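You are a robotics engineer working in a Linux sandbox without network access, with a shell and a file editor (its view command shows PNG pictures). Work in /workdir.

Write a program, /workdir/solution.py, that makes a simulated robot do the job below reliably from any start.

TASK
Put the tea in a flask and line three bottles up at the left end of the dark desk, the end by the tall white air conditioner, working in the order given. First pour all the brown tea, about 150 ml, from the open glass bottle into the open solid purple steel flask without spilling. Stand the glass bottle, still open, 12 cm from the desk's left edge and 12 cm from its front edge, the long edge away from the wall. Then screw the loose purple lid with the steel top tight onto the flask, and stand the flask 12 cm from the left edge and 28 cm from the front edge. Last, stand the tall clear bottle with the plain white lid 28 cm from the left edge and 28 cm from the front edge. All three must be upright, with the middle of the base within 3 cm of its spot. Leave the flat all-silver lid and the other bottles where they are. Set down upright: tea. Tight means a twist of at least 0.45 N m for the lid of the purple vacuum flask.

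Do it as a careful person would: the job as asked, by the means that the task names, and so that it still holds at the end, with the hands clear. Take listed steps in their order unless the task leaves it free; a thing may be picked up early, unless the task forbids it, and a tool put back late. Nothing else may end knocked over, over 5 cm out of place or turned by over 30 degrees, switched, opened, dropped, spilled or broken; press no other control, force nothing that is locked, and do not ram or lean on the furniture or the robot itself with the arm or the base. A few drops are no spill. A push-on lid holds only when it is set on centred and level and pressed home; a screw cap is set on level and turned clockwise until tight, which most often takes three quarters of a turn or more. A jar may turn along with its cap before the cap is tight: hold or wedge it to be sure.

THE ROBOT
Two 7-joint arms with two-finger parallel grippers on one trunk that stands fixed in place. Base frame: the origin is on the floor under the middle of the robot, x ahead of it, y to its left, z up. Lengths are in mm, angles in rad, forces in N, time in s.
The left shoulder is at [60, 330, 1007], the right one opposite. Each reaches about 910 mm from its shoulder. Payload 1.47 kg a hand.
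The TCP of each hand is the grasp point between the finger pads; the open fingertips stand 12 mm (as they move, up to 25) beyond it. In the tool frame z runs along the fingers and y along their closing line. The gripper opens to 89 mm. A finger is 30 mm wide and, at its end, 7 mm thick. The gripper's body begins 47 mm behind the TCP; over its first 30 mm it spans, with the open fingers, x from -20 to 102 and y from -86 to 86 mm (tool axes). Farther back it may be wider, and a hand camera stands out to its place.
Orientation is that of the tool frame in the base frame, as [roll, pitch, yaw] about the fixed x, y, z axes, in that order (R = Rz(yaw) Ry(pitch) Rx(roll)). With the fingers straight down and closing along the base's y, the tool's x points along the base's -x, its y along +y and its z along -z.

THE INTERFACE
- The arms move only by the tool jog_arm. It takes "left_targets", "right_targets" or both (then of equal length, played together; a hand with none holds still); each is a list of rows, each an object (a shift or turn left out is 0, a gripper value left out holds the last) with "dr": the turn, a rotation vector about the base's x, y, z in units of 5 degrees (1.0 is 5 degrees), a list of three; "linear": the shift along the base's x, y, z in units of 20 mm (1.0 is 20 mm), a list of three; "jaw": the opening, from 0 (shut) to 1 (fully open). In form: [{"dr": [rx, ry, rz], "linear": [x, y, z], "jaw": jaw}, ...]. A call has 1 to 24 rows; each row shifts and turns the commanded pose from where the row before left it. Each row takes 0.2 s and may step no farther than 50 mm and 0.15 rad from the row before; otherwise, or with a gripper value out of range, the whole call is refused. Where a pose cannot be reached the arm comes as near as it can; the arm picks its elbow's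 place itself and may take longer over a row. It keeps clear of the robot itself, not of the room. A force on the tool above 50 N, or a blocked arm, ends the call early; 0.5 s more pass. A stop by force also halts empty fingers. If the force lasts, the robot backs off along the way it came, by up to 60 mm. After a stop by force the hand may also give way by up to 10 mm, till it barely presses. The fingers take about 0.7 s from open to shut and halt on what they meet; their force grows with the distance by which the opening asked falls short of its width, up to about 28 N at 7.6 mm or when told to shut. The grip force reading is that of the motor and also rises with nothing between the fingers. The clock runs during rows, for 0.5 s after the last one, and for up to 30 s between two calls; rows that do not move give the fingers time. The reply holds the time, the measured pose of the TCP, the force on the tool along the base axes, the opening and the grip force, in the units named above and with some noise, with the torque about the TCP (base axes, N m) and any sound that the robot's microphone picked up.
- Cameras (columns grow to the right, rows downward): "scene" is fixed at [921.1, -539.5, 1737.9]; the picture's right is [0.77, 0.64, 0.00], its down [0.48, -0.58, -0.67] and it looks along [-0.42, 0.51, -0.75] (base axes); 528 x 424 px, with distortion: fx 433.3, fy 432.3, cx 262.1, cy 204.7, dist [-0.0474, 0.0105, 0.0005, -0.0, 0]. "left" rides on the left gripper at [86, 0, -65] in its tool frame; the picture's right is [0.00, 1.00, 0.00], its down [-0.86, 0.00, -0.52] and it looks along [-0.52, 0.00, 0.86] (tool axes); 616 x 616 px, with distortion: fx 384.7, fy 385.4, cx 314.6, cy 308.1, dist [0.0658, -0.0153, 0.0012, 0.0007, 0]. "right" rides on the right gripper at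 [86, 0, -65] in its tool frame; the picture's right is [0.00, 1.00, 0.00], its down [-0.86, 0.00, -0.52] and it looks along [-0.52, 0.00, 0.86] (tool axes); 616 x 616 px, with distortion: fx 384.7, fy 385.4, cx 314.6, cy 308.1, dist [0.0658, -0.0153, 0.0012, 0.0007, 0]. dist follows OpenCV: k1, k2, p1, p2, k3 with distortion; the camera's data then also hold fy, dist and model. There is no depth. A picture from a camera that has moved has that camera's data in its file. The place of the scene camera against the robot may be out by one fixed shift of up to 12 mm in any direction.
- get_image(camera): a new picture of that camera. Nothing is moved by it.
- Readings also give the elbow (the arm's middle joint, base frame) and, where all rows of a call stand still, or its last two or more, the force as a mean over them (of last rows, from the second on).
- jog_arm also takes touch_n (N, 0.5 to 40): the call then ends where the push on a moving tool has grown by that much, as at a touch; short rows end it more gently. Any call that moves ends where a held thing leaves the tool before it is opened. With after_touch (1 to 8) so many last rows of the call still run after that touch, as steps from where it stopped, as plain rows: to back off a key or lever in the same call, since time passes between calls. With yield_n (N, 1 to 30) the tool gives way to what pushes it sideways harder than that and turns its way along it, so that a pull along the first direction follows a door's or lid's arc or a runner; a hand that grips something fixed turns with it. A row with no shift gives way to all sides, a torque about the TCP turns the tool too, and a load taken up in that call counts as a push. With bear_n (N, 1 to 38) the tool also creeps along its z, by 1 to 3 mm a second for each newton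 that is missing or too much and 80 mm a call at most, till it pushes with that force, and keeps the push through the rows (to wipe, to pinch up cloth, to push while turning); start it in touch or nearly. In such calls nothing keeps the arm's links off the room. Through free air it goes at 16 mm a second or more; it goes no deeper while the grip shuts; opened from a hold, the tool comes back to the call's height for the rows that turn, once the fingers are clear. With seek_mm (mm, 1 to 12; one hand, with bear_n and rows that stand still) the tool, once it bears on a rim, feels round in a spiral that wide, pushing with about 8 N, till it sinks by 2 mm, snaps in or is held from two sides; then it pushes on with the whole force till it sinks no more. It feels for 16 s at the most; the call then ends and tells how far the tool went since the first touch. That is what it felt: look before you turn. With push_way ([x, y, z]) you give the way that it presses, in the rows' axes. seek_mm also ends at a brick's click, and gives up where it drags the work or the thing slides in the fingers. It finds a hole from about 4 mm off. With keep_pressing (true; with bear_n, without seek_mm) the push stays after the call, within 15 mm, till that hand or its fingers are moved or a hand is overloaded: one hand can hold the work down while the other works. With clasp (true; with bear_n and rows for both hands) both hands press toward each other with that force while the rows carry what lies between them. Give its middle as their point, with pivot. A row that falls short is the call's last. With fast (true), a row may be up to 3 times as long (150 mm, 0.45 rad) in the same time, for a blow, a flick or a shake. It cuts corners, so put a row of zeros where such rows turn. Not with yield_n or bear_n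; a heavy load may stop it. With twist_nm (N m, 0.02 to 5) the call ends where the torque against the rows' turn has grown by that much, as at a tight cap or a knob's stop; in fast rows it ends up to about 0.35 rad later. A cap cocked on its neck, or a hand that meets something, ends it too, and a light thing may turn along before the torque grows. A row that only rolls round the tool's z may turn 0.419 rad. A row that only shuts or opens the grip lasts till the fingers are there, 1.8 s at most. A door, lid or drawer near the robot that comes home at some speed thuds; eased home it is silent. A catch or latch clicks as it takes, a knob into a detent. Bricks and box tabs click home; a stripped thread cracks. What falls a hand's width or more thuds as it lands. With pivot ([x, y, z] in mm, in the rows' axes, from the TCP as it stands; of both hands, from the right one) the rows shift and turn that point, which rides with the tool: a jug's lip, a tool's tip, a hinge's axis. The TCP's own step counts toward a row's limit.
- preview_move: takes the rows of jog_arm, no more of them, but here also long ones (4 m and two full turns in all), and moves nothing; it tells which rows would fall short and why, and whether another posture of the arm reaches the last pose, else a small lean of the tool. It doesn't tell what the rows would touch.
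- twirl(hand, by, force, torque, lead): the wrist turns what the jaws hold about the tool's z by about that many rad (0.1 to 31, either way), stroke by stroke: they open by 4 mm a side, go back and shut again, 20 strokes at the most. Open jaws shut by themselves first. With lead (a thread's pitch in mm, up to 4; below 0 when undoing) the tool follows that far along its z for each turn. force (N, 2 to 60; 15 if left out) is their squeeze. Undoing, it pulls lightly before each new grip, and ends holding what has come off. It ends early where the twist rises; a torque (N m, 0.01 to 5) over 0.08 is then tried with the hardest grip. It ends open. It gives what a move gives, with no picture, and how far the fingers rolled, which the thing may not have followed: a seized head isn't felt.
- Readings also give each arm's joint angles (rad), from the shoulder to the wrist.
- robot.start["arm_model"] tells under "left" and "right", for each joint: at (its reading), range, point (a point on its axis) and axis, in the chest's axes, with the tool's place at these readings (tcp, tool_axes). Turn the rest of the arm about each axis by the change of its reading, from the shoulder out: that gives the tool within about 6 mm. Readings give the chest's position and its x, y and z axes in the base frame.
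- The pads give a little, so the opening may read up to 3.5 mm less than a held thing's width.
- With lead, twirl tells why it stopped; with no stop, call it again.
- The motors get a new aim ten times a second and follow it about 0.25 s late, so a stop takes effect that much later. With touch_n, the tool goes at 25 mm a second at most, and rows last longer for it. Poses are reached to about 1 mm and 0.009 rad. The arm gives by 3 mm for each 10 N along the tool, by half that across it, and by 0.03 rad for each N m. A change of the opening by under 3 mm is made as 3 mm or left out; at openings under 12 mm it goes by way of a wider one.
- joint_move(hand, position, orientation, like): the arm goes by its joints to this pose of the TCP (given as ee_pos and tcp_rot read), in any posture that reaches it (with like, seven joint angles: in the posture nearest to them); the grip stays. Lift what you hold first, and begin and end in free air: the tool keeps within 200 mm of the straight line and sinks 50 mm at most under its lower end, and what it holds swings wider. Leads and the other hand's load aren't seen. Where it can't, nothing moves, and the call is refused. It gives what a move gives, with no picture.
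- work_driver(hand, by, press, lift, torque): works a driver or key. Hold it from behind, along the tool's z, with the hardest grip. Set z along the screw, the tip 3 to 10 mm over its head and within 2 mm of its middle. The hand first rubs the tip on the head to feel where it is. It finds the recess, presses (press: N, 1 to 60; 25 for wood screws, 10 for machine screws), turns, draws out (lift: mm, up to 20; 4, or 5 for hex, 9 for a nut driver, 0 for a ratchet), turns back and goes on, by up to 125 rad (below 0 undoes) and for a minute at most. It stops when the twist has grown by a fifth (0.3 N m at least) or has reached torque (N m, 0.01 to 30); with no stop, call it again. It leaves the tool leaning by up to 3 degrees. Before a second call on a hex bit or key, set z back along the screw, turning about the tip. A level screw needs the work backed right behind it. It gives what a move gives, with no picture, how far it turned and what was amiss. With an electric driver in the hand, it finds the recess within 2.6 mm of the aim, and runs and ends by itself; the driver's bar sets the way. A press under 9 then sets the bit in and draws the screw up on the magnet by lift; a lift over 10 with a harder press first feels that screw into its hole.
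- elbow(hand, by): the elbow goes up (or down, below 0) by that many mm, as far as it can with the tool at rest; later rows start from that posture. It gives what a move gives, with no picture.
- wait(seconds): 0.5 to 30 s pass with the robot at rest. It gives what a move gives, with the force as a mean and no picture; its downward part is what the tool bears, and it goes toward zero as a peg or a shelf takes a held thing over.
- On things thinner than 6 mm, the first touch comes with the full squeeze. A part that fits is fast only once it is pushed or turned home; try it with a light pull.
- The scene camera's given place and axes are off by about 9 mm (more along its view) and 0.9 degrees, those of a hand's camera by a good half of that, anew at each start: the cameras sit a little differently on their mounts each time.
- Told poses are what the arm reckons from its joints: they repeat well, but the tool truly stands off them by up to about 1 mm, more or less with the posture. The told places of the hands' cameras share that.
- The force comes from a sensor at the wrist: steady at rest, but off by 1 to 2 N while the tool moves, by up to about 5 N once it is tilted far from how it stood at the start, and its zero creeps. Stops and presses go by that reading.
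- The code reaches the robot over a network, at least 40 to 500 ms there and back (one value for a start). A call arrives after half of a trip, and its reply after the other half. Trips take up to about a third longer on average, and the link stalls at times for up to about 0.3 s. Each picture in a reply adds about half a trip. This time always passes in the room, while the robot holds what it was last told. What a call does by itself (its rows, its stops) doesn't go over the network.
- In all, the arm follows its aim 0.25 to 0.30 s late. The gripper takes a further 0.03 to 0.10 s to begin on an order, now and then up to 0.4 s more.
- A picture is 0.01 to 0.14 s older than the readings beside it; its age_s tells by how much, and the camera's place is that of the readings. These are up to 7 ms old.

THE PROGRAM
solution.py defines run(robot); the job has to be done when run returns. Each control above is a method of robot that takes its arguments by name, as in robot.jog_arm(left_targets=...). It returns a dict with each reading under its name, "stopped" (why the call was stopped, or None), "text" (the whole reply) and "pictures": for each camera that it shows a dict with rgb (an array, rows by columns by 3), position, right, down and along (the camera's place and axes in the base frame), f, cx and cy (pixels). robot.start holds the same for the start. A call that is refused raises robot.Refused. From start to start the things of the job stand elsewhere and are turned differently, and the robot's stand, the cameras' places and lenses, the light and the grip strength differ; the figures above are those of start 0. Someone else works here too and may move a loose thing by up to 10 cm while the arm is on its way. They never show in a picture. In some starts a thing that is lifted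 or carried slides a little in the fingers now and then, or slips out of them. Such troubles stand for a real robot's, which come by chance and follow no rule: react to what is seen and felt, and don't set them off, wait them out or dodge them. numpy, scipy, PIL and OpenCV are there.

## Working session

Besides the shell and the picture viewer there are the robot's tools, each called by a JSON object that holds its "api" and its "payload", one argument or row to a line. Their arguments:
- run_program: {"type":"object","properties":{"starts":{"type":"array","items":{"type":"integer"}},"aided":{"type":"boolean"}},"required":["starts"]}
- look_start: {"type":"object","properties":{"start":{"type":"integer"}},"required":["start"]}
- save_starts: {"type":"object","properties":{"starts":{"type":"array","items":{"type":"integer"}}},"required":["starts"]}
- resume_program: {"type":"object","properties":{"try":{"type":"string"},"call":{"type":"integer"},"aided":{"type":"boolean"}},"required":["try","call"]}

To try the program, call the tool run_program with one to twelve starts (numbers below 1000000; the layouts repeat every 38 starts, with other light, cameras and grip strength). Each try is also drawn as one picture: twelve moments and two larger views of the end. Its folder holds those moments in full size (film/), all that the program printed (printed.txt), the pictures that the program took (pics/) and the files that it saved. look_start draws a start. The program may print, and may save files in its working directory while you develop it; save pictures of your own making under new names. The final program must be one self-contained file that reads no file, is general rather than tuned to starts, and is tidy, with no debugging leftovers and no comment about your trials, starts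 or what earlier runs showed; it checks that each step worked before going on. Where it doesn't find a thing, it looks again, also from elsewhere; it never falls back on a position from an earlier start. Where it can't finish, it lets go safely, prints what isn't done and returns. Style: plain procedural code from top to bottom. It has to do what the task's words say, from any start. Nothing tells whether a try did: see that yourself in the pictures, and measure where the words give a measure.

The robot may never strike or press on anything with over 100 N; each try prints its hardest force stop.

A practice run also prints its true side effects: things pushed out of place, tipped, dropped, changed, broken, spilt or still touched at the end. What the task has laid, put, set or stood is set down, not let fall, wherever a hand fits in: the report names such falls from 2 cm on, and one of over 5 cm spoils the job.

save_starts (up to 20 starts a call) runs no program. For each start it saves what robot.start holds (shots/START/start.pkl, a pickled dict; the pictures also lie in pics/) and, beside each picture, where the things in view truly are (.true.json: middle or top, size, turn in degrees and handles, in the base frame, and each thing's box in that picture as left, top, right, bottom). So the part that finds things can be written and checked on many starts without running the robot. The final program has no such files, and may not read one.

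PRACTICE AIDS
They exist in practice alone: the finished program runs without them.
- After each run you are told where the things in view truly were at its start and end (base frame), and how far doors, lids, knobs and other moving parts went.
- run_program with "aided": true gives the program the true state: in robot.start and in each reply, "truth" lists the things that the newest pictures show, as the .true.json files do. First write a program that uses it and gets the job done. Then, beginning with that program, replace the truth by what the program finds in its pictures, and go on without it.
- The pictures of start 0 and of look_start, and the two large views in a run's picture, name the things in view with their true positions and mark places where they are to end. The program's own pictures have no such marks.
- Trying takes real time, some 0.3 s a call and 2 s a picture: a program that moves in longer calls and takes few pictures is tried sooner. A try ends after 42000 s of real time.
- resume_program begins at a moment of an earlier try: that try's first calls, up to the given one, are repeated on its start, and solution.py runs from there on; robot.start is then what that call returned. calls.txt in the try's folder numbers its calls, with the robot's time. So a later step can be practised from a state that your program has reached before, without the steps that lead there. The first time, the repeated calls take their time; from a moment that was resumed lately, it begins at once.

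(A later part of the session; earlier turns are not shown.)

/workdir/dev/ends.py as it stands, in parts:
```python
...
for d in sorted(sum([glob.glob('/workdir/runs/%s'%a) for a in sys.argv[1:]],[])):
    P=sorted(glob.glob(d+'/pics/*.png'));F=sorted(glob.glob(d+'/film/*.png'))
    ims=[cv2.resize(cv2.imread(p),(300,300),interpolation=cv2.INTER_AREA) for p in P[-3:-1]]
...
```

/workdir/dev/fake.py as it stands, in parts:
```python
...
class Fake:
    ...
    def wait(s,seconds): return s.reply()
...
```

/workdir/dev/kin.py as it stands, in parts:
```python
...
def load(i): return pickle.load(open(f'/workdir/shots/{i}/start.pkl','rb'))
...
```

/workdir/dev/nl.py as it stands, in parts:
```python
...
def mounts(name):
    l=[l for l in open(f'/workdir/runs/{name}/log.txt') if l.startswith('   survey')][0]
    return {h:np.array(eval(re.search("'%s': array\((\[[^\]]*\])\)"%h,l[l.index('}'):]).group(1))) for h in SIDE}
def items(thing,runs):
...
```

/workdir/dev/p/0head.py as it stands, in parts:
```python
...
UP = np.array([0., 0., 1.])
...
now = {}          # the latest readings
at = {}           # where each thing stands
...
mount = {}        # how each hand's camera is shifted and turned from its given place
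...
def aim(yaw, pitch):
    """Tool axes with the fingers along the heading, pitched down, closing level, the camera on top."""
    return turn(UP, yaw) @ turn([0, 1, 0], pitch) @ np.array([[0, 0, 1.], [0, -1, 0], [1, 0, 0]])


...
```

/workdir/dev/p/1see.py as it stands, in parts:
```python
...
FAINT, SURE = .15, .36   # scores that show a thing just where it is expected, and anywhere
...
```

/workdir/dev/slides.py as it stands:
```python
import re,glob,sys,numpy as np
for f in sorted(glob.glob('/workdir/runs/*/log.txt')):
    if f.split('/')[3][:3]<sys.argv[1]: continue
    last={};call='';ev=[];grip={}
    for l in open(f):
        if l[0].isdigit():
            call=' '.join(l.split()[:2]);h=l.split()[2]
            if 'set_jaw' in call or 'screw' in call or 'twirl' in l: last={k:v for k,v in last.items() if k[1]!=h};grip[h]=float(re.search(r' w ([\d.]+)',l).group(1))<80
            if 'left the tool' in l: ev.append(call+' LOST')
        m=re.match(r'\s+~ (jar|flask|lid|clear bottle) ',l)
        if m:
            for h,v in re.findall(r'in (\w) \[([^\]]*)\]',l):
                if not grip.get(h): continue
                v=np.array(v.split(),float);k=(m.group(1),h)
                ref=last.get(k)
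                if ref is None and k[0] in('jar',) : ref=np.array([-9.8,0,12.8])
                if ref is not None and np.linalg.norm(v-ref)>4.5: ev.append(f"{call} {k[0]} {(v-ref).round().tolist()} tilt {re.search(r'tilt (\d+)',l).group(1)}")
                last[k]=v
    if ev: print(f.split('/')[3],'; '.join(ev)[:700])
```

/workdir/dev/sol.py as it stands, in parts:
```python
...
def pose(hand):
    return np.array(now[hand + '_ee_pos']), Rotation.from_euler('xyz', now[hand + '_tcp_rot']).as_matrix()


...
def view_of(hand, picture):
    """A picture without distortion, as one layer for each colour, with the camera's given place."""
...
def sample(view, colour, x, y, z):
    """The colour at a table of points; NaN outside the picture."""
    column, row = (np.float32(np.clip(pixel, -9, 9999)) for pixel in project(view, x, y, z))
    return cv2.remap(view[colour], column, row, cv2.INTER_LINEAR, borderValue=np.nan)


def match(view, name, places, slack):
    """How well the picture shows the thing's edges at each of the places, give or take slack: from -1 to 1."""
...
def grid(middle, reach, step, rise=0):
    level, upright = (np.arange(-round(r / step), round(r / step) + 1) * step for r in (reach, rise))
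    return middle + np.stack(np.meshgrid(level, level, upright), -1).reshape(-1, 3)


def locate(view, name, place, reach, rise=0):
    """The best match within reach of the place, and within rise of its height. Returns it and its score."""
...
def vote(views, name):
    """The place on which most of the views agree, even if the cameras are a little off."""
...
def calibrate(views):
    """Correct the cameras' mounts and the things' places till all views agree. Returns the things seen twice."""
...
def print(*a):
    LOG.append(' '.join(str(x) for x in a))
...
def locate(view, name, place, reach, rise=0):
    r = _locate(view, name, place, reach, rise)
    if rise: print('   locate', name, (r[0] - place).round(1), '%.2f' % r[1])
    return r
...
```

```bash
cd /workdir; sed -n '/survey/,/stand>/p' runs/019_start115/log.txt | grep -v "track\|survey>" | cut -c1-200 | head -50; cat > solution.py <<'E'
import numpy as np
from scipy.spatial.transform import Rotation
def run(robot):
    r=robot.wait(seconds=.5)
    for k in r:
        if k.startswith('right'): print(k,r[k])
    p,R=np.array(r['right_ee_pos']),Rotation.from_euler('xyz',r['right_tcp_rot']).as_matrix()
    for cam in ('right','left'):
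        t=robot.get_image(camera=cam)['truth']
        for o in t:
            if o['name'] in('yellow glass tea bottle','purple vacuum flask'): print(cam,o,((np.array(o['centre'])-p)@R).round(1))
E
```

```text
2 park>swing_to>move r t4 [340.1, -528.8, 1305.0] q [-0.0, -0.1, -0.5, 1.1, -0.1, 2.2, -1.0] F [0.0, 0.0, 0.0] w 88.8
   plan left face [-0.25] 0.3s
3 face><genexpr>>swing_to l t10 [443.4, -100.6, 1255.2] q [0.8, -0.1, 0.2, 1.8, -0.9, 0.9, 1.1] F [1.1, -0.7, 1.6] w 88.8
4 <genexpr>>swing_to>move l t10 [444.4, -99.8, 1254.9] q [0.8, -0.2, 0.2, 1.8, -0.9, 0.8, 1.1] F [1.0, -0.3, 1.9] w 88.8
   plan left face [-1.05] 0.4s
6 face><genexpr>>swing_to l t14 [501.0, -95.7, 1255.4] q [0.8, -0.0, -0.1, 1.6, 0.4, 0.8, -0.5] F [0.2, -0.5, 1.5] w 88.8
7 <genexpr>>swing_to>move l t15 [499.6, -96.4, 1253.8] q [0.8, -0.0, -0.1, 1.6, 0.3, 0.8, -0.5] F [0.3, -0.9, 1.4] w 88.8
   plan left face [0.12] 0.4s
9 face><genexpr>>swing_to l t19 [360.6, 236.0, 1254.8] q [0.6, -0.4, 0.1, 1.7, 2.6, -1.3, -2.3] F [0.9, -0.5, 1.1] w 88.8
10 <genexpr>>swing_to>move l t20 [360.7, 236.0, 1255.1] q [0.6, -0.4, 0.1, 1.7, 2.6, -1.3, -2.3] F [0.9, -0.4, 1.2] w 88.8
   plan left face [0.85] 0.3s
12 face><genexpr>>swing_to l t27 [460.7, 139.7, 1254.8] q [0.7, -0.1, 0.2, 1.5, -0.8, 1.8, 1.6] F [0.9, -0.1, 0.6] w 88.8
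13 <genexpr>>swing_to>move l t28 [460.7, 140.1, 1255.2] q [0.7, -0.1, 0.2, 1.5, -0.8, 1.8, 1.6] F [0.9, -0.1, 0.2] w 88.8
   plan left park [0.4  1.47] 0.7s
16 park>swing_to>move l t32 [339.1, 530.4, 1304.6] q [0.0, -0.3, -0.5, 1.3, -0.1, 2.0, -0.1] F [0.3, 0.0, 0.1] w 88.8
   plan right face [1.26] 0.4s
17 face><genexpr>>swing_to r t35 [522.9, -243.8, 1254.8] q [0.1, -0.2, -0.3, 1.7, 0.8, 1.5, -1.4] F [-1.0, -0.2, -1.2] w 88.8
18 <genexpr>>swing_to>move r t36 [524.2, -244.6, 1255.0] q [0.1, -0.2, -0.3, 1.7, 0.8, 1.5, -1.4] F [-1.0, 0.1, -1.3] w 88.8
   plan right face [-0.05] 0.3s
20 face><genexpr>>swing_to r t41 [439.9, -124.3, 1255.0] q [0.7, -0.2, 0.2, 1.6, 2.3, -1.1, -2.0] F [-0.6, -0.5, 0.6] w 88.8
21 <genexpr>>swing_to>move r t42 [440.4, -124.0, 1254.9] q [0.7, -0.2, 0.2, 1.6, 2.3, -1.1, -2.0] F [-0.8, -0.6, 0.6] w 88.8
   plan right face [-0.15] 0.4s
23 face><genexpr>>swing_to r t44 [481.4, -322.4, 1254.6] q [1.0, -0.3, -0.6, 1.5, 2.6, -1.1, -2.5] F [-0.6, -0.5, 0.4] w 88.8
24 <genexpr>>swing_to>move r t45 [480.9, -321.9, 1255.0] q [1.0, -0.3, -0.5, 1.5, 2.6, -1.1, -2.5] F [-0.7, -0.4, 0.4] w 88.8
   plan right face [0.96] 0.3s
26 face><genexpr>>swing_to r t50 [531.4, -408.4, 1254.7] q [-0.2, -0.2, -0.4, 1.7, 1.0, 1.5, -1.5] F [-1.4, -0.1, -1.0] w 88.8
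27 <genexpr>>swing_to>move r t51 [531.5, -408.3, 1255.1] q [-0.2, -0.1, -0.4, 1.7, 1.0, 1.5, -1.6] F [-1.4, -0.1, -1.1] w 88.8
   survey {'corner': array([394.5, 298.5, 875. ]), 'back': array([ 1., -0., -0.]), 'right': array([-0., -1., -0.])} {'left': array([ 0.82, -0.11,  4.21, -2.04, -0.55,  1.2 ]), 'right': array([-6.19, -
   plan right pick [0.94 0.66 1.37] 5.1s
29 pour_tea>pick>swing_to r t79 [580.2, -337.8, 1204.8] q [1.0, -0.3, -1.1, 1.7, 0.4, 1.2, -1.2] F [-1.0, 0.1, -1.2] w 88.8
30 pick>swing_to>move r t80 [580.1, -337.8, 1204.9] q [1.0, -0.3, -1.1, 1.7, 0.4, 1.2, -1.2] F [-1.3, -0.1, -0.9] w 88.8
32 pick>approach>move r t83 [581.7, -337.0, 1158.5] q [1.0, -0.4, -1.1, 1.9, 0.5, 1.0, -1.3] F [-1.6, -0.1, -1.0] w 88.8
34 pick>approach>move r t86 [582.7, -333.7, 1103.9] q [1.1, -0.5, -1.2, 2.1, 0.6, 0.8, -1.5] F [-1.5, 0.0, -1.0] w 88.8
36 pick>approach>move r t90 [584.6, -333.3, 1049.9] q [1.3, -0.7, -1.4, 2.3, 0.8, 0.6, -1.8] F [-1.7, 0.0, -1.3] w 88.8
38 pick>approach>move r t92 [584.6, -332.0, 1005.5] q [1.3, -0.7, -1.5, 2.3, 0.8, 0.5, -1.8] F [-1.5, 0.0, -1.0] w 88.8
40 pick>approach>move r t97 [634.3, -266.2, 970.2] q [1.7, -0.8, -1.7, 2.2, 0.8, 0.3, -1.9] F [-1.5, -0.2, -1.1] w 88.8
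41 pour_tea>pick>pause r t98 [634.3, -266.7, 970.0] q [1.7, -0.8, -1.7, 2.2, 0.8, 0.3, -1.9] F [-1.6, -0.1, -1.2] w 88.8
42 pour_tea>pick>set_jaw r t100 [633.5, -265.5, 970.3] q [1.7, -0.8, -1.7, 2.2, 0.8, 0.3, -1.9] F [-3.3, 1.3, 1.5] w 76.0
      ~ jar [ 639. -258.  956.] tilt 0 yaw 106.0  in r [-9.6  0.  14.1] 
43 pour_tea>pick>move r t102 [634.1, -267.2, 984.8] q [1.7, -0.8, -1.6, 2.2, 0.8, 0.3, -1.9] F [-1.5, -0.1, -5.5] w 76.0
      ~ jar [ 639. -260.  971.] tilt 0 yaw 106.0  in r [-9.3 -0.3 13.4] 
44 pour_tea>pick>pause r t103 [634.0, -266.9, 984.7] q [1.7, -0.8, -1.6, 2.2, 0.8, 0.3, -1.9] F [-1.6, -0.2, -5.5] w 76.0
   plan left face [-1.34] 0.4s
45 face><genexpr>>swing_to l t106 [555.6, 87.0, 1205.0] q [0.2, -0.1, -0.1, 1.9, 1.3, 1.2, -1.7] F [0.2, -0.3, 1.9] w 88.8
46 <genexpr>>swing_to>move l t107 [554.9, 86.7, 1204.6] q [0.2, -0.1, -0.1, 1.9, 1.3, 1.2, -1.7] F [0.1, -0.1, 2.0] w 88.8
   plan right way_of_pouring [0.59 1.39] 1.1s
   locate held jar [ 1.4 -2.2  4.6] 0.27
   jar slid, tea [ 1.4 -2.2 -1.4] True true [1.3 0.6 0.3]
49 pour_tea>pour>move r t111 [670.8, -253.6, 1039.5] q [1.8, -0.8, -1.5, 2.2, 1.0, -0.2, -1.8] F [-1.6, -0.3, -5.3] w 76.0
      ~ jar [ 678. -248. 1026.] tilt 1 yaw 85.0  in r [-8.9 -0.7 13.7] 
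```

{"api": "resume_program", "payload": {
  "try": "018_start115",
  "call": 74,
  "aided": true
}}

```text
start 115: the program ran to its end; ended at 149 s after 3 calls; force stops 0; side effects: tea glass is still touched; picture: runs/020_start115/film.png
truly, at the start (base frame, mm): yellow glass tea bottle middle [637.0, -258.0, 956.0], turned 108.0 degrees; purple vacuum flask middle [610.0, -146.0, 977.0], turned -148.0 degrees; clear bottle with the white lid middle [800.0, -150.0, 976.0], turned -90.0 degrees; lid of the purple vacuum flask middle [470.0, -180.0, 893.0], turned -90.0 degrees
truly, at the end (base frame, mm): yellow glass tea bottle middle [641.0, -260.0, 971.0], turned 106.0 degrees; purple vacuum flask middle [610.0, -146.0, 977.0], turned -148.0 degrees; desk top [746.0, -400.0, 875.0], turned -90.0 degrees; clear bottle with the white lid middle [800.0, -150.0, 976.0], turned -90.0 degrees; loop of the white bottle middle [800.0, -199.0, 1040.0]; lid of the purple vacuum flask middle [470.0, -180.0, 893.0], turned -90.0 degrees; lid of the clear bottle with the white lid middle [800.0, -155.0, 1053.0], turned -90.0 degrees; green water bottle middle [689.0, -484.0, 981.0], turned -82.0 degrees; lid of the green water bottle middle [690.0, -489.0, 1077.0], turned -82.0 degrees; lid of the yellow glass tea bottle middle [500.0, -500.0, 886.0], turned -90.0 degrees; coral vacuum flask middle [883.0, -574.0, 977.0], turned -90.0 degrees; lid of the coral vacuum flask middle [883.0, -574.0, 1077.0], turned -90.0 degrees; catch button of the pink jug middle [945.0, 0.0, 1034.0], slid to -0.0 (shut 0.0, open 3.0); stiff handle of the pink jug middle [958.0, 0.0, 995.0], turned to -30.9 degrees (shut -30.0, open 90.0); wrist strap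 of the lilac bottle middle [718.0, -690.0, 1013.0]; lilac water bottle middle [759.0, -682.0, 981.0], turned -168.0 degrees
truly, parts that move: catch button of the pink jug slides from 0 (shut) to 3 (open) mm: -0 at the start, -0 to -0 on the way, -0 at the end; stiff handle of the pink jug turns from -30 (shut) to 90 (open) degrees: -30.9 at the start, -30.9 to -30.9 on the way, -30.9 at the end; stiff carrying ring of the black bottle turns from -14 (shut) to 90 (open) degrees: -14.5 at the start, -14.5 to -14.5 on the way, -14.5 at the end
right_ee_pos [635.3, -267.5, 985.2]
right_tcp_rot [-3.137, -1.168, 0.962]
right_force [-1.4, -0.1, -5.8]
right_mean force [-1.32, -0.23, -5.78]
right_torque [0.13, -0.2, -0.17]
right_gripper_width 76.0
right_grasp_force 24.5
right_joint angles [1.733, -0.679, -1.688, 2.166, 0.918, 0.445, -1.937]
right_elbow [141.7, -508.0, 1231.1]
right {'name': 'yellow glass tea bottle', 'centre': [641.0, -260.0, 971.0], 'size': [78.0, 78.0, 162.0], 'yaw': 106.0, 'tilt': 0, 'foot_top_z': [890.0, 1052.0]} [-9.4  0.5 14.2]
right {'name': 'purple vacuum flask', 'centre': [610.0, -146.0, 977.0], 'size': [69.0, 69.0, 204.0], 'yaw': -148.0, 'tilt': 0, 'foot_top_z': [875.0, 1079.0]} [ 25.9 -89.9  82. ]
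left {'name': 'yellow glass tea bottle', 'centre': [641.0, -260.0, 971.0], 'size': [78.0, 78.0, 162.0], 'yaw': 106.0, 'tilt': 0, 'foot_top_z': [890.0, 1052.0]} [-9.4  0.5 14.2]
left {'name': 'purple vacuum flask', 'centre': [610.0, -146.0, 977.0], 'size': [69.0, 69.0, 204.0], 'yaw': -148.0, 'tilt': 0, 'foot_top_z': [875.0, 1079.0]} [ 25.9 -89.9  82. ]
```

{"api": "resume_program", "payload": {
  "try": "018_start115",
  "call": 92,
  "aided": true
}}

```text
start 115: the program ran to its end; ended at 168 s after 3 calls; force stops 0; side effects: tea glass tipped; tea glass is still touched; picture: runs/021_start115/film.png
truly, at the start (base frame, mm): yellow glass tea bottle middle [637.0, -258.0, 956.0], turned 108.0 degrees; purple vacuum flask middle [610.0, -146.0, 977.0], turned -148.0 degrees; clear bottle with the white lid middle [800.0, -150.0, 976.0], turned -90.0 degrees; lid of the purple vacuum flask middle [470.0, -180.0, 893.0], turned -90.0 degrees
truly, at the end (base frame, mm): yellow glass tea bottle middle [662.0, -215.0, 1122.0], turned 37.0 degrees; purple vacuum flask middle [610.0, -146.0, 977.0], turned -148.0 degrees; desk top [746.0, -400.0, 875.0], turned -90.0 degrees; clear bottle with the white lid middle [800.0, -150.0, 976.0], turned -90.0 degrees; lid of the clear bottle with the white lid middle [800.0, -155.0, 1053.0], turned -90.0 degrees; loop of the white bottle middle [800.0, -199.0, 1040.0]; lid of the green water bottle middle [690.0, -489.0, 1077.0], turned -82.0 degrees; lid of the purple vacuum flask middle [470.0, -180.0, 893.0], turned -90.0 degrees; green water bottle middle [689.0, -484.0, 981.0], turned -82.0 degrees; catch button of the pink jug middle [945.0, 0.0, 1034.0], slid to -0.0 (shut 0.0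, open 3.0); stiff handle of the pink jug middle [958.0, 0.0, 995.0], turned to -30.9 degrees (shut -30.0, open 90.0); lid of the yellow glass tea bottle middle [500.0, -500.0, 886.0], turned -90.0 degrees; flip cover of the pink jug middle [999.0, 0.0, 1069.0], turned to 0.2 degrees (shut 0.0, open 125.0); lid of the pink straw jug middle [999.0, 0.0, 979.0], turned -90.0 degrees; lid of the coral vacuum flask middle [883.0, -574.0, 1077.0], turned -90.0 degrees; stiff carrying ring of the black bottle middle [971.0, 180.0, 1060.0], turned to -14.5 degrees (shut -14.0, open 90.0)
truly, parts that move: catch button of the pink jug slides from 0 (shut) to 3 (open) mm: -0 at the start, -0 to -0 on the way, -0 at the end; stiff handle of the pink jug turns from -30 (shut) to 90 (open) degrees: -30.9 at the start, -30.9 to -30.9 on the way, -30.9 at the end; flip cover of the pink jug turns from 0 (shut) to 125 (open) degrees: 0.2 at the start, 0.2 to 0.2 on the way, 0.2 at the end; stiff carrying ring of the black bottle turns from -14 (shut) to 90 (open) degrees: -14.5 at the start, -14.5 to -14.5 on the way, -14.5 at the end
right_ee_pos [645.8, -209.2, 1122.2]
right_tcp_rot [1.573, -0.005, 1.805]
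right_force [-1.2, -0.5, -3.8]
right_mean force [-1.25, -0.46, -3.92]
right_torque [0.06, -0.01, 0.02]
right_gripper_width 76.0
right_grasp_force 24.4
right_joint angles [2.131, -0.766, -1.583, 2.375, 0.258, -1.047, -2.487]
right_elbow [212.7, -475.0, 1218.1]
right {'name': 'yellow glass tea bottle', 'centre': [662.0, -215.0, 1122.0], 'size': [78.0, 78.0, 162.0], 'yaw': 37.0, 'tilt': 90, 'foot_top_z': [1067.0, 1177.0]} [-9.4 -0.1 14.4]
right {'name': 'purple vacuum flask', 'centre': [610.0, -146.0, 977.0], 'size': [69.0, 69.0, 204.0], 'yaw': -148.0, 'tilt': 0, 'foot_top_z': [875.0, 1079.0]} [  69.1 -145.6  -19.8]
left {'name': 'yellow glass tea bottle', 'centre': [662.0, -215.0, 1122.0], 'size': [78.0, 78.0, 162.0], 'yaw': 37.0, 'tilt': 90, 'foot_top_z': [1067.0, 1177.0]} [-9.4 -0.1 14.4]
left {'name': 'purple vacuum flask', 'centre': [610.0, -146.0, 977.0], 'size': [69.0, 69.0, 204.0], 'yaw': -148.0, 'tilt': 0, 'foot_top_z': [875.0, 1079.0]} [  69.1 -145.6  -19.8]
```

```bash
cd /workdir; grep "survey {" runs/019_start115/log.txt; grep -A0 "jar slid\|locate held\|track l flask" runs/019_start115/log.txt | head -40; cat runs/018_start115/pics/110_right.json; cat runs/021_start115/printed.txt
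```

```text
   survey {'corner': array([394.5, 298.5, 875. ]), 'back': array([ 1., -0., -0.]), 'right': array([-0., -1., -0.])} {'left': array([ 0.82, -0.11,  4.21, -2.04, -0.55,  1.2 ]), 'right': array([-6.19, -0.08,  5.76, -0.14,  0.54,  0.52])} {'flask': array([ 0.8, -0.4]), 'lid': array([1.1, 0. ]), 'clear bottle': array([ 0.8, -0.6]), 'jar': array([ 1. , -0.5]), 'green bottle': array([ 1.3, -2.5])}
   track l flask 110 0.59 shift 0.7 err [0.6 0.3] 
--
   locate held jar [ 1.4 -2.2  4.6] 0.27
   jar slid, tea [ 1.4 -2.2 -1.4] True true [1.3 0.6 0.3]
--
   locate held jar [0.7 0.6 6.3] 0.33
   jar slid, tea [ 2.1 -1.6 -1.1] True true [1.1 0.7 0.5]
   track l flask 10 0.60 shift 0.4 err [0.6 0.7] 
--
   locate held jar [-1.1 -0.9  5.5] 0.29
   jar slid, tea [ 1.  -2.5 -1.6] False true [ 1.6 -0.2  0.6]
   track l flask 10 0.57 shift 0.4 err [0.4 0.4] 
--
   locate held jar [ 0.1 -0.2  5.3] 0.28
   jar slid, tea [ 1.1 -2.7 -2.3] False true [ 0.9 -0.2 -0.3]
   track l flask 10 0.57 shift 0.9 err [ 0.9 -0.3] 
--
   locate held jar [-1.3  2.   8.3] 0.20
   jar slid, tea [-0.2 -0.7 -0. ] False true [ 0.8 -0.1  0.3]
   track l flask 10 0.56 shift 0.6 err [0.6 0.2] 
--
   locate held jar [ 1.6 -1.2  3.2] 0.30
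   jar slid, tea [ 1.4 -1.9 -2.8] False true [1.5 0.1 0.4]
   track l flask 10 0.57 shift 0.0 err [0.6 0.2] 
--
   locate held jar [0.  0.2 5.7] 0.26
   jar slid, tea [ 1.4 -1.7 -3.1] False true [ 1.  -0.3  0.2]
   track l flask 10 0.56 shift 0.0 err [0.6 0.2] 
--
   locate held jar [0.2 0.  6. ] 0.29
   jar slid, tea [ 1.6 -1.7 -3.1] False true [1.2 0.1 0.1]
   track l flask 10 0.57 shift 0.2 err [0.8 0.2] 
--
   locate held jar [0.3 0.2 6.8] 0.30
   jar slid, tea [ 1.9 -1.5 -2.3] False true [ 1.3  0.6 -0.4]
--
   track l flask 10 0.53 shift 1.3 err [ 0.5 -0. ] 
{"position": [566.6, -143.1, 1128.8], "right": [0.0788, -0.1088, 0.9909], "down": [-0.3099, -0.9475, -0.0793], "along": [0.9475, -0.3008, -0.1084], "f": 384.7, "cx": 314.6, "cy": 308.1, "fy": 385.4, "dist": [0.0658, -0.0153, 0.0012, 0.0007, 0], "model": "radial", "age_s": 0.03}right_ee_pos [645.8, -209.2, 1122.2]
right_tcp_rot [1.573, -0.005, 1.805]
right_force [-1.2, -0.5, -3.8]
right_mean force [-1.25, -0.46, -3.92]
right_torque [0.06, -0.01, 0.02]
right_gripper_width 76.0
right_grasp_force 24.4
right_joint angles [2.131, -0.766, -1.583, 2.375, 0.258, -1.047, -2.487]
right_elbow [212.7, -475.0, 1218.1]
right {'name': 'yellow glass tea bottle', 'centre': [662.0, -215.0, 1122.0], 'size': [78.0, 78.0, 162.0], 'yaw': 37.0, 'tilt': 90, 'foot_top_z': [1067.0, 1177.0]} [-9.4 -0.1 14.4]
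right {'name': 'purple vacuum flask', 'centre': [610.0, -146.0, 977.0], 'size': [69.0, 69.0, 204.0], 'yaw': -148.0, 'tilt': 0, 'foot_top_z': [875.0, 1079.0]} [  69.1 -145.6  -19.8]
left {'name': 'yellow glass tea bottle', 'centre': [662.0, -215.0, 1122.0], 'size': [78.0, 78.0, 162.0], 'yaw': 37.0, 'tilt': 90, 'foot_top_z': [1067.0, 1177.0]} [-9.4 -0.1 14.4]
left {'name': 'purple vacuum flask', 'centre': [610.0, -146.0, 977.0], 'size': [69.0, 69.0, 204.0], 'yaw': -148.0, 'tilt': 0, 'foot_top_z': [875.0, 1079.0]} [  69.1 -145.6  -19.8]
```

```bash
cd /workdir/dev; cat > lips.py <<'E'
import json,glob,sys,numpy as np
np.set_printoptions(precision=1,suppress=True,linewidth=200)
CA=np.array([[0,1,0],[-.857,0,-.515],[-.515,0,.857]]).T
def lips(d,flask,jar=(-9.4,0,14.3)):
    for f in sorted(glob.glob(d+'/pics/*_right.json'))[1:45]:
        j=json.load(open(f));A=np.array([j['right'],j['down'],j['along']]).T
        R=A@CA.T;p=np.array(j['position'])-R@[86,0,-65]
        ax=R@[np.cos(.4),0,-np.sin(.4)];c=p+R@jar
        tilt=np.arccos(ax[2])
        if tilt<1 or abs(R[2,1])<.5: continue
        down=-(np.array([0,0,1.])-ax[2]*ax);down/=np.linalg.norm(down)
        lip=c+81*ax+30*down;h=ax*[1,1,0];h/=np.linalg.norm(h);e=lip-np.r_[flask,1079]
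        print(f[-14:-5],'tilt %.2f'%tilt,'along %.1f across %.1f above %.1f'%(e@h,e@np.cross([0,0,1],h),e[2]),'yaw %.2f'%(np.arctan2(h[1],h[0])-np.pi/2))
if __name__=='__main__':
    for d,f in (('018_start115',(610,-146)),('019_start115',(610,-146)),('018_start114',(603,-128)),('018_start116',(560,-95))):
        print(d);lips('/workdir/runs/'+d,f)
E
python3 lips.py; grep -n "pour>move\|pour>pause" ../runs/019_start115/log.txt | cut -c1-170
```

```text
018_start115
101_right tilt 1.20 along -9.7 across -2.9 above 13.9 yaw 0.64
105_right tilt 1.32 along -5.2 across -2.1 above 15.0 yaw 0.63
110_right tilt 1.44 along -5.5 across -2.5 above 15.0 yaw 0.63
114_right tilt 1.56 along -5.9 across -1.5 above 13.8 yaw 0.63
118_right tilt 1.68 along 8.3 across -10.2 above 23.0 yaw 0.63
123_right tilt 1.92 along 15.1 across 1.6 above 18.3 yaw 0.63
019_start115
067_right tilt 1.20 along -10.4 across -1.7 above 14.3 yaw 0.59
071_right tilt 1.32 along -6.4 across -1.7 above 11.3 yaw 0.59
076_right tilt 1.44 along -6.9 across -1.9 above 13.0 yaw 0.58
080_right tilt 1.56 along -9.6 across -3.3 above 13.4 yaw 0.59
085_right tilt 1.68 along -6.0 across -1.3 above 12.7 yaw 0.59
089_right tilt 1.92 along -7.5 across -1.3 above 12.4 yaw 0.58
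018_start114
066_right tilt 1.19 along -9.8 across -2.6 above 17.3 yaw -0.28
070_right tilt 1.32 along -5.7 across -2.7 above 14.5 yaw -0.28
075_right tilt 1.44 along -5.6 across -2.9 above 15.6 yaw -0.28
079_right tilt 1.56 along -5.0 across -2.4 above 14.4 yaw -0.28
084_right tilt 1.68 along -6.1 across -2.0 above 14.7 yaw -0.28
088_right tilt 1.93 along -5.5 across -1.9 above 12.7 yaw -0.27
018_start116
066_right tilt 1.20 along -10.4 across 0.2 above 13.5 yaw -0.21
071_right tilt 1.32 along -6.4 across 0.9 above 12.6 yaw -0.20
075_right tilt 1.44 along -7.5 across -0.1 above 12.6 yaw -0.20
080_right tilt 1.56 along -7.4 across -0.2 above 13.1 yaw -0.20
084_right tilt 1.68 along -7.7 across 0.5 above 12.8 yaw -0.20
089_right tilt 1.92 along -8.6 across -1.0 above 12.8 yaw -0.20
58:49 pour_tea>pour>move r t111 [670.8, -253.6, 1039.5] q [1.8, -0.8, -1.5, 2.2, 1.0, -0.2, -1.8] F [-1.6, -0.3, -5.3] w 76.0
63:52 pour_tea>pour>move r t115 [648.9, -219.8, 1096.3] q [2.1, -0.7, -1.6, 2.4, 0.4, -0.9, -2.2] F [-1.0, -0.2, -4.9] w 76.0
65:53 pour_tea>pour>pause r t116 [649.0, -219.9, 1096.7] q [2.1, -0.7, -1.6, 2.4, 0.4, -0.9, -2.2] F [-1.2, -0.4, -4.7] w 76.0
69:56 pour_tea>pour>move r t119 [646.0, -215.6, 1102.4] q [2.1, -0.7, -1.6, 2.4, 0.4, -1.0, -2.2] F [-1.2, -0.1, -4.7] w 76.0
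71:57 pour_tea>pour>pause r t120 [645.9, -215.4, 1102.3] q [2.1, -0.7, -1.6, 2.4, 0.4, -1.0, -2.2] F [-1.3, -0.3, -4.6] w 76.0
75:60 pour_tea>pour>move r t123 [645.2, -214.5, 1112.6] q [2.1, -0.6, -1.6, 2.4, 0.3, -1.0, -2.2] F [-1.3, -0.5, -4.6] w 76.0
77:61 pour_tea>pour>pause r t124 [645.2, -214.5, 1112.7] q [2.1, -0.6, -1.6, 2.4, 0.3, -1.0, -2.2] F [-1.2, -0.5, -4.6] w 76.0
81:64 pour_tea>pour>move r t127 [646.6, -213.1, 1121.3] q [2.2, -0.6, -1.7, 2.4, 0.3, -1.1, -2.3] F [-1.1, -0.4, -4.2] w 76.0
83:65 pour_tea>pour>pause r t128 [646.5, -213.0, 1121.2] q [2.2, -0.6, -1.7, 2.4, 0.3, -1.1, -2.3] F [-1.3, -0.6, -3.9] w 76.0
87:68 pour_tea>pour>move r t131 [640.9, -207.6, 1128.4] q [2.2, -0.6, -1.7, 2.4, 0.2, -1.1, -2.4] F [-1.1, -0.4, -3.4] w 76.0
89:69 pour_tea>pour>pause r t132 [640.9, -207.7, 1128.3] q [2.2, -0.6, -1.7, 2.4, 0.2, -1.1, -2.4] F [-1.0, -0.2, -3.4] w 76.0
93:72 pour_tea>pour>move r t136 [635.1, -200.2, 1142.5] q [2.3, -0.5, -1.8, 2.4, 0.1, -1.2, -2.5] F [-1.1, -0.2, -3.4] w 76.0
95:73 pour_tea>pour>pause r t137 [635.1, -200.2, 1142.2] q [2.3, -0.5, -1.8, 2.4, 0.1, -1.2, -2.5] F [-0.9, -0.4, -3.3] w 76.0
99:76 pour_tea>pour>move r t141 [627.8, -188.7, 1153.3] q [2.4, -0.5, -1.9, 2.4, 0.0, -1.2, -2.6] F [-1.2, -0.6, -3.4] w 76.0
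101:77 pour_tea>pour>pause r t143 [628.0, -188.9, 1153.4] q [2.4, -0.5, -1.9, 2.4, 0.0, -1.2, -2.6] F [-1.1, -0.3, -3.3] w 76.0
102:78 pour_tea>pour>move r t148 [671.6, -254.6, 1043.4] q [1.8, -0.7, -1.5, 2.2, 1.0, -0.2, -1.8] F [-1.5, -0.6, -3.7] w 76.0
```

```bash
cd /workdir/dev; cat ds.py; cat sv.py; python3 slides.py 003 | cut -c1-220 | grep -i jar | head -20; ls ../runs | tr '\n' ' '
```

```text
import pickle,glob,cv2,numpy as np,vk,json
L=vk.layouts()
NAMES={'yellow glass tea bottle':'jar','purple vacuum flask':'flask','lid of the purple vacuum flask':'lid','clear bottle with the white lid':'clear bottle','green water bottle':'green bottle'}
def run(name):
    SH=pickle.load(open(f'/workdir/runs/{name}/shots.pkl','rb'));i=int(name.split('start')[1])%38;l=L[i]
    last={n:np.r_[l[k],z] for n,k,z in (('jar','tea',956),('flask','flask',977),('lid','lid',893),('clear bottle','clear',976),('green bottle','green',981))}
    for s in SH:
        s['pic']['rgb']=cv2.imdecode(s['pic']['rgb'],1);s['seen']=set();s['run']=name
        for t in s['truth'] or []:
            if t['name'] in NAMES: last[NAMES[t['name']]]=np.array(t['centre']);s['seen'].add(NAMES[t['name']])
        s['true']=dict(last);s['corner']=l['corner']
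    return SH
def start(i):
    s=pickle.load(open(f'/workdir/shots/{i}/start.pkl','rb'));l=L[i%38]
    s['true']={n:np.r_[l[k],875] for n,k in (('jar','tea'),('flask','flask'),('lid','lid'),('clear bottle','clear'),('green bottle','green'))};s['corner']=l['corner']
    return s
def bgr(p): return cv2.cvtColor(p['rgb'],cv2.COLOR_RGB2BGR)
import sys,ds,numpy as np,time,os
src=''.join(open('/workdir/dev/p/'+f).read() for f in ('0head.py','2plan.py','1see.py'))
exec(src)
np.set_printoptions(precision=1,suppress=True,linewidth=200)
import warnings;warnings.filterwarnings('ignore')
for name in sys.argv[1:]:
    i=int(name.split('start')[1]);S=ds.start(i);SH=ds.run(name)[:7]
    for h in mount: mount[h]=np.zeros(6)
    at.clear();desk.clear()
    views=[view_of(h,S['pictures'][h]) for h in SIDE]+[view_of(s['cam'],s['pic']) for s in SH]
    t=time.time()
    for n in ['flask','lid','clear bottle','jar','green bottle']:
        at[n]=vote(views,n)
    print(name,{n:(at[n]-S['true'][n])[:2] for n in at},'%.1fs'%(time.time()-t))
    seen=calibrate(views);print(' seen',seen,mount)
    for n in at:
        print('  ',n,(at[n]-S['true'][n])[:2],' '.join('%.2f'%locate(v,n,at[n],4)[1] if in_sight(v,n) else ' -- ' for v in views))
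    f=desk_edge(views, np.pi, np.linspace(-400, 400, 80));l=desk_edge(views, np.pi / 2, np.linspace(-400, 200, 60))
    print('  desk',f,l,S['corner'])
010_start1 70 stand>carry>move jar [-7.0, 0.0, 3.0] tilt 1; 164 stand>carry>move flask [-18.0, 8.0, 18.0] tilt 5; 164 stand>carry>move lid [-17.0, -0.0, 19.0] tilt 5
010_start7 49 serve_tea>pour>move jar [-5.0, -0.0, 4.0] tilt 82
013_start24 43 pour_tea>pick>move jar [-2.0, 0.0, 4.0] tilt 1; 70 bring>carry>move jar [-12.0, 1.0, 5.0] tilt 1; 95 close_flask>fetch_lid>move LOST
013_start26 70 bring>carry>move jar [-7.0, -0.0, 3.0] tilt 1; 150 bring>carry>move flask [-18.0, 0.0, 19.0] tilt 0; 150 bring>carry>move lid [-18.0, 0.0, 19.0] tilt 0; 196 bring>carry>move clear bottle [-17.0, -1.0, 2.0]
016_start37 82 bring>carry>move jar [-6.0, 0.0, 3.0] tilt 0; 113 close_flask>fetch_lid>move LOST
019_start115 82 bring>carry>move jar [-4.0, -0.0, 3.0] tilt 1; 84 bring>carry>move jar [-4.0, 0.0, 3.0] tilt 1
003_start0 004_start0 005_start0 006_start0 007_start0 007_start19 007_start2 007_start3 007_start4 007_start6 008_start0 008_start19 009_start19 010_start1 010_start10 010_start2 010_start4 010_start5 010_start6 010_start7 010_start8 011_start11 011_start12 011_start13 011_start14 011_start15 011_start16 011_start17 011_start18 011_start20 011_start21 011_start22 011_start23 012_start14 012_start16 012_start20 012_start23 013_start14 013_start24 013_start25 013_start26 013_start27 013_start28 013_start29 013_start30 014_start24 015_start26 016_start31 016_start32 016_start33 016_start34 016_start35 016_start36 016_start37 016_start7 017_start100 017_start101 017_start102 017_start103 017_start104 017_start105 018_start114 018_start115 018_start116 018_start117 018_start118 018_start119 018_start120 018_start123 019_start115 020_start115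 021_start115 
```

```bash
cd /workdir/dev; cat > hj.py <<'E'
# dataset of held-jar pictures
from nl import *
import json
CA=np.array([[0,1,0],[-.857,0,-.515],[-.515,0,.857]]).T
cal=pickle.load(open('cal.pkl','rb'))
I=[]
def add(name,pic,p,R,t,m):
    T=aim(0.,.4)@R.T
    tilt=np.arccos(np.clip((R@aim(0.,.4).T)[2,2],-1,1))
    if abs(R[2,1])<.05: tilt=0
    else: tilt=np.arccos((R@[np.cos(.4),0,-np.sin(.4)])[2])
    pic=dict(pic,rgb=cv2.imencode('.png',pic['rgb'])[1])
    I.append(dict(name=name,pic=pic,p=p,T=T,tilt=tilt,t=t,m=m))
for d in sorted(glob.glob('/workdir/runs/01[0-69]_*')):
    name=os.path.basename(d)
    try:
        SH=ds.run(name);m=cal[name] if name in cal else mounts(name)
    except Exception as e: print(name,repr(e)[:60]);continue
    for s in SH:
        if s['cam']=='right' and s['held'].get('right')=='jar':
            now.update(s['r']);p,R=pose('right')
            add(name,s['pic'],p,R,aim(0.,.4)@R.T@(s['true']['jar']-p)-81*UP,m)
def load(f):
    j=json.load(open(f[:-4]+'.json'));j['rgb']=cv2.imread(f)[...,::-1].copy();return j
for d in sorted(glob.glob('/workdir/runs/01[78]_*')):
    name=os.path.basename(d);P=[p for p in sorted(glob.glob(d+'/pics/*.png')) if 'scene' not in p]
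    views=[view_of(p[:-4].split('_')[-1],load(p)) for p in P[:10]]
    at.clear();mount.update(left=np.zeros(6),right=np.zeros(6))
    for n in ['flask','lid','clear bottle','jar','green bottle']: at[n]=vote(views,n)
    calibrate(views);m=dict(mount);print(name,m['right'])
    k=[i for i,p in enumerate(P) if 'right' in p and abs((np.array([load(p)[a] for a in ('right','down','along')]).T@CA.T)[2,1])>.5 and i>10][0]
    for f in [p for p in P[k-3:] if 'right' in p][:9]:
        j=load(f);R=np.array([j['right'],j['down'],j['along']]).T@CA.T
        add(name,j,np.array(j['position'])-R@[86,0,-65],R,np.array([9.5,0,-95]),m)
pickle.dump(I,open('hj.pkl','wb'));print(len(I))
E
time python3 hj.py 2>&1 | grep -v Warn
```

```text
  return {h:np.array(eval(re.search("'%s': array\((\[[^\]]*\])\)"%h,l[l.index('}'):]).group(1))) for h in SIDE}
011_start16 IndexError('list index out of range')
014_start24 IndexError('list index out of range')
015_start26 IndexError('list index out of range')
017_start100 [  2.59   1.5  -16.51  -1.08   1.32  -0.6 ]
017_start101 [-4.99 -3.65 22.54 -4.32  0.19  0.17]
017_start102 [ 2.01  2.9  -1.67  2.12  0.5   1.95]
017_start103 [ 1.91  2.59 -0.27  1.05  1.17 -0.75]
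017_start104 [ 0.02 -3.55 -1.84  1.04 -0.48  0.31]
017_start105 [-7.33 -0.   -5.58 -1.15  0.92 -1.57]
018_start114 [ 4.    1.01  1.57  0.14  1.68 -0.42]
018_start115 [-6.52  0.28  5.67  0.02  0.63  0.09]
018_start116 [ 4.    0.71 10.14 -1.1  -0.2   0.64]
018_start117 [-1.2  -2.1  -0.75  0.2   2.83  2.11]
018_start118 [-0.64  0.17 -3.14  2.6  -0.71  1.77]
018_start119 [ 3.8   0.44 -4.37 -0.08  0.48 -2.76]
018_start120 [ 1.33 -2.9   2.54 -0.23 -0.02 -0.1 ]
018_start123 [-2.58 -3.28 -1.68  0.7  -0.4   2.75]
285
real	3m34.588s
user	3m32.148s
sys	0m1.820s
```

```bash
cd /workdir/dev; cat > hj2.py <<'E'
from nl import *
I=pickle.load(open('hj.pkl','rb'))
def V(s):
    v=view_of('right',dict(s['pic'],rgb=cv2.imdecode(s['pic']['rgb'],1)));mount.update(s['m'])
    v.update(position=s['T']@(v['position']-s['p']),axes=s['T']@v['axes']);return v
E
cat > hj3.py <<'E'
from hj2 import *
S=[s for s in I if s['name']=='018_start115']
j=np.array([8,0,-95.])
for s in S:
    p,sc=locate(V(s),'held jar',j-6*UP,8,rise=8)
    if sc>FAINT: j=p
    print('%.2f'%s['tilt'],p-[8,0,-95],'%.2f'%sc)
rs=np.arange(24,38,.5);hs=np.arange(125,166,1.);acc={0:0,1:0};a=np.linspace(-2.2,2.2,60)
for s in I[::3]:
    v=V(s);p,sc=locate(v,'held jar',s['t']-2.3*UP,2,rise=2)
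    r,h,an=np.meshgrid(rs,hs,a,indexing='ij')
    f=lambda dr:sample(v,'light',*[np.float32(q).reshape(-1,60) for q in (p[0]+(r+dr)*np.cos(an),p[1]+(r+dr)*np.sin(an),p[2]+h)])
    d=np.minimum(f(1),f(-1))-f(0);acc[int(s['tilt']>1)]+=np.nanmean(d/(1+abs(d)),1).reshape(len(rs),-1)
for k,A in acc.items():
    for i in np.argsort(-A.ravel())[:8]: print(k,rs[i//len(hs)],hs[i%len(hs)],round(A.ravel()[i],2))
E
time python3 hj3.py 2>&1 | grep -v "Warn\|return {"
```

```text
0.00 [ 0.7 -0.9 -2.5] 0.31
0.00 [ 0.7 -0.9 -2.5] 0.32
1.20 [ 0.7 -0.9 -2.5] 0.28
1.32 [ 0.7 -0.9 -2.5] 0.30
1.44 [ 0.7 -0.7 -2.5] 0.31
1.56 [ -4.8   4.5 -15.9] 0.20
1.68 [  3.7  -1.5 -25.1] 0.32
1.92 [  3.7  -1.3 -25.1] 0.34
0.00 [  3.   -1.3 -31.1] 0.31
0 30.0 142.0 12.75
0 29.5 143.0 10.13
0 29.0 143.0 5.21
0 31.0 141.0 5.14
0 28.5 144.0 2.98
0 30.5 142.0 2.25
0 30.5 141.0 1.84
0 30.5 162.0 0.26
1 30.0 142.0 13.46
1 31.0 141.0 11.13
1 29.5 143.0 8.39
1 29.0 143.0 7.56
1 28.5 144.0 4.41
1 32.0 140.0 3.19
1 30.5 142.0 3.0
1 30.5 162.0 1.04
real	0m9.255s
user	0m9.327s
sys	0m0.467s
```

```bash
cd /workdir/dev; cat > hj4.py <<'E'
from hj2 import *
P={'rimo':[('whole',32.2,161.5,'light',(1,0))],'rimi':[('whole',29.7,161.5,'light',(-1,0))],
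   'red':EDGES['jar'][:1],'yel':EDGES['jar'][1:],
   'ringo':[('far',30.6,142,'light',(1,0))],'ringi':[('far',29.4,142,'light',(-1,0))]}
for k,e in P.items(): EDGES[k]=e+e
out=[]
for s in I:
    v=V(s);places=grid(np.array([9.,0,-102]),5,1,rise=30)
    out.append({k:np.float16(match(v,k,places,.7)) for k in P})
pickle.dump((places,out),open('hj4.pkl','wb'))
E
time python3 hj4.py 2>&1 | grep -v "Warn\|return {"
cat > hj5.py <<'E'
import pickle,numpy as np
np.set_printoptions(precision=2,suppress=True,linewidth=200)
I=pickle.load(open('hj.pkl','rb'));places,out=pickle.load(open('hj4.pkl','rb'))
m=lambda o,*k:np.mean([np.float32(o[x]) for x in k],0)
M={'now':lambda o:np.maximum(m(o,'red','yel'),m(o,'rimo','rimi')),
 'either+ring':lambda o:np.maximum(m(o,'red','yel','ringo','ringi'),m(o,'rimo','rimi','ringo','ringi')),
 'dark+ring':lambda o:m(o,'rimo','rimi','ringo','ringi'),'jar+ring':lambda o:m(o,'red','yel','ringo','ringi'),
 'all':lambda o:m(o,*o),'rimo yel ring':lambda o:m(o,'rimo','yel','ringo','ringi'),
 'min':lambda o:np.minimum(np.maximum(m(o,'red','yel'),m(o,'rimo','rimi')),m(o,'ringo','ringi'))}
for n,f in M.items():
    R=[]
    for s,o in zip(I,out):
        sc=f(o);near=np.abs(places[:,2]-(s['t'][2]-2.3))<4.5
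        b=places[near][sc[near].argmax()]-s['t']
        R.append((sc[near].max(),sc[~near].max(),*b))
    R=np.array(R);r=R[:,1]/R[:,0]
    print('%-14s true min %.2f p5 %.2f | false max %.2f p95 %.2f | ratio max %.2f  wrong %d | err mean'%(n,R[:,0].min(),np.percentile(R[:,0],5),R[:,1].max(),np.percentile(R[:,1],95),r.max(),(r>1).sum()),R[:,2:].mean(0),'sd',R[:,2:].std(0),[(I[i]['name'],round(I[i]['tilt'],1)) for i in np.argsort(-r)[:2]])
E
python3 hj5.py
```

```text
now            true min 0.12 p5 0.31 | false max 0.53 p95 0.48 | ratio max 4.06  wrong 65 | err mean [-0.16 -0.3  -2.15] sd [1.73 1.19 1.18] [('017_start101', np.float64(1.3)), ('017_start101', np.float64(1.7))]
either+ring    true min 0.19 p5 0.32 | false max 0.41 p95 0.28 | ratio max 2.19  wrong 3 | err mean [ 0.05 -0.29 -2.2 ] sd [1.67 1.16 1.2 ] [('018_start115', 0), ('017_start101', np.float64(1.4))]
dark+ring      true min 0.16 p5 0.29 | false max 0.40 p95 0.27 | ratio max 2.52  wrong 4 | err mean [ 0.1  -0.29 -2.22] sd [1.73 1.14 1.2 ] [('018_start115', 0), ('017_start101', np.float64(1.4))]
jar+ring       true min 0.19 p5 0.26 | false max 0.41 p95 0.26 | ratio max 2.19  wrong 3 | err mean [ 0.22 -0.32 -2.31] sd [1.63 1.15 1.26] [('018_start115', 0), ('017_start101', np.float64(1.4))]
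all            true min 0.15 p5 0.26 | false max 0.37 p95 0.30 | ratio max 2.12  wrong 13 | err mean [-0.06 -0.29 -2.15] sd [1.71 1.17 1.25] [('017_start101', np.float64(1.4)), ('018_start115', 0)]
rimo yel ring  true min 0.18 p5 0.28 | false max 0.41 p95 0.26 | ratio max 2.31  wrong 2 | err mean [ 0.26 -0.33 -2.33] sd [1.64 1.16 1.23] [('018_start115', 0), ('017_start101', np.float64(1.4))]
min            true min 0.09 p5 0.27 | false max 0.37 p95 0.17 | ratio max 2.48  wrong 2 | err mean [ 0.07 -0.29 -2.19] sd [1.68 1.13 1.22] [('018_start115', 0), ('017_start101', np.float64(1.4))]
real	0m45.812s
user	0m46.160s
sys	0m0.655s
```

```bash
cd /workdir/dev; cat > hj6.py <<'E'
from hj2 import *
ring=[('far',30.6,142,'light',(1,0)),('far',29.4,142,'light',(-1,0))]
EDGES['a']=EDGES['jar']+ring;EDGES['b']=EDGES['dark rim']+ring
for n in ('017_start101','017_start100','018_start115','018_start116'):
    print(n)
    for s in [s for s in I if s['name']==n]:
        v=V(s);places=grid(np.array([8.,0,-100]),12,1,rise=18)
        sc=np.max([match(v,k,places,.7) for k in 'ab'],0)
        print('   %.2f'%s['tilt'],places[sc.argmax()]-[8,0,-95],'%.2f'%sc.max())
E
python3 hj6.py 2>&1 | grep -v "Warn\|return {"; python3 -c "
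from lips import *
lips('/workdir/runs/017_start101',(583,-129));print();lips('/workdir/runs/017_start100',(512,-75))"; ls ../runs/017_start101/pics/*.png | head -14 | xargs -n1 basename | tr '\n' ' '
```

```text
017_start101
   0.00 [ 0.  1. -3.] 0.46
   0.00 [ 0.  1. -3.] 0.44
   1.20 [ 0.  1. -3.] 0.55
   1.32 [ 0.  1. -3.] 0.43
   1.43 [ 0.  0. -3.] 0.35
   1.56 [ 0.  0. -3.] 0.37
   1.68 [ 0.  0. -3.] 0.40
   1.92 [ 0.  0. -3.] 0.40
   0.00 [ 0.  1. -3.] 0.38
017_start100
   0.00 [-1. -1.  1.] 0.50
   0.00 [-2. -1.  2.] 0.46
   1.20 [-1. -1.  1.] 0.45
   1.32 [-1. -1.  1.] 0.45
   1.44 [-1. -1.  1.] 0.45
   1.56 [-2. -1.  2.] 0.46
   1.68 [-1. -1.  1.] 0.50
   1.92 [-1. -1.  1.] 0.56
   0.00 [-2. -1.  2.] 0.42
018_start115
   0.00 [ 1. -1. -3.] 0.37
   0.00 [ 2. -1. -3.] 0.40
   1.20 [ 1. -1. -3.] 0.36
   1.32 [ 2. -1. -3.] 0.35
   1.44 [ 2. -1. -3.] 0.36
   1.56 [ 2. -1. -3.] 0.33
   1.68 [ 2. -1. -3.] 0.40
   1.92 [ 1. -1. -3.] 0.39
   0.00 [ 1. -1. -9.] 0.41
018_start116
   0.00 [ 2. -2. -2.] 0.41
   0.00 [ 2. -2. -2.] 0.39
   1.20 [ 2. -2. -2.] 0.39
   1.32 [ 2. -2. -2.] 0.36
   1.44 [ 1. -1. -1.] 0.38
   1.56 [ 1. -1. -1.] 0.36
   1.68 [ 2. -2. -2.] 0.38
   1.92 [ 2. -2. -2.] 0.41
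   0.00 [ 2. -2. -2.] 0.37
066_right tilt 1.20 along -9.4 across -3.5 above 13.9 yaw -0.02
070_right tilt 1.32 along -5.9 across -3.9 above 13.4 yaw -0.03
075_right tilt 1.43 along -7.4 across -3.7 above 13.7 yaw -0.02
079_right tilt 1.56 along -5.8 across -3.4 above 13.3 yaw -0.03
084_right tilt 1.68 along -5.9 across -2.8 above 13.3 yaw -0.02
088_right tilt 1.92 along -6.3 across -4.0 above 13.1 yaw -0.02

067_right tilt 1.20 along -13.5 across -2.1 above 13.4 yaw -0.40
072_right tilt 1.32 along -9.9 across -4.1 above 15.3 yaw -0.40
076_right tilt 1.44 along -10.2 across -2.3 above 15.0 yaw -0.40
081_right tilt 1.56 along -11.3 across -2.8 above 15.7 yaw -0.40
085_right tilt 1.68 along -10.4 across -2.4 above 15.3 yaw -0.40
090_right tilt 1.92 along -9.6 across -2.9 above 15.8 yaw -0.40
000_left.png 000_right.png 000_scene.png 006_left.png 009_left.png 013_left.png 017_left.png 023_right.png 027_right.png 030_right.png 034_right.png 038_right.png 040_right.png 043_right.png 
```

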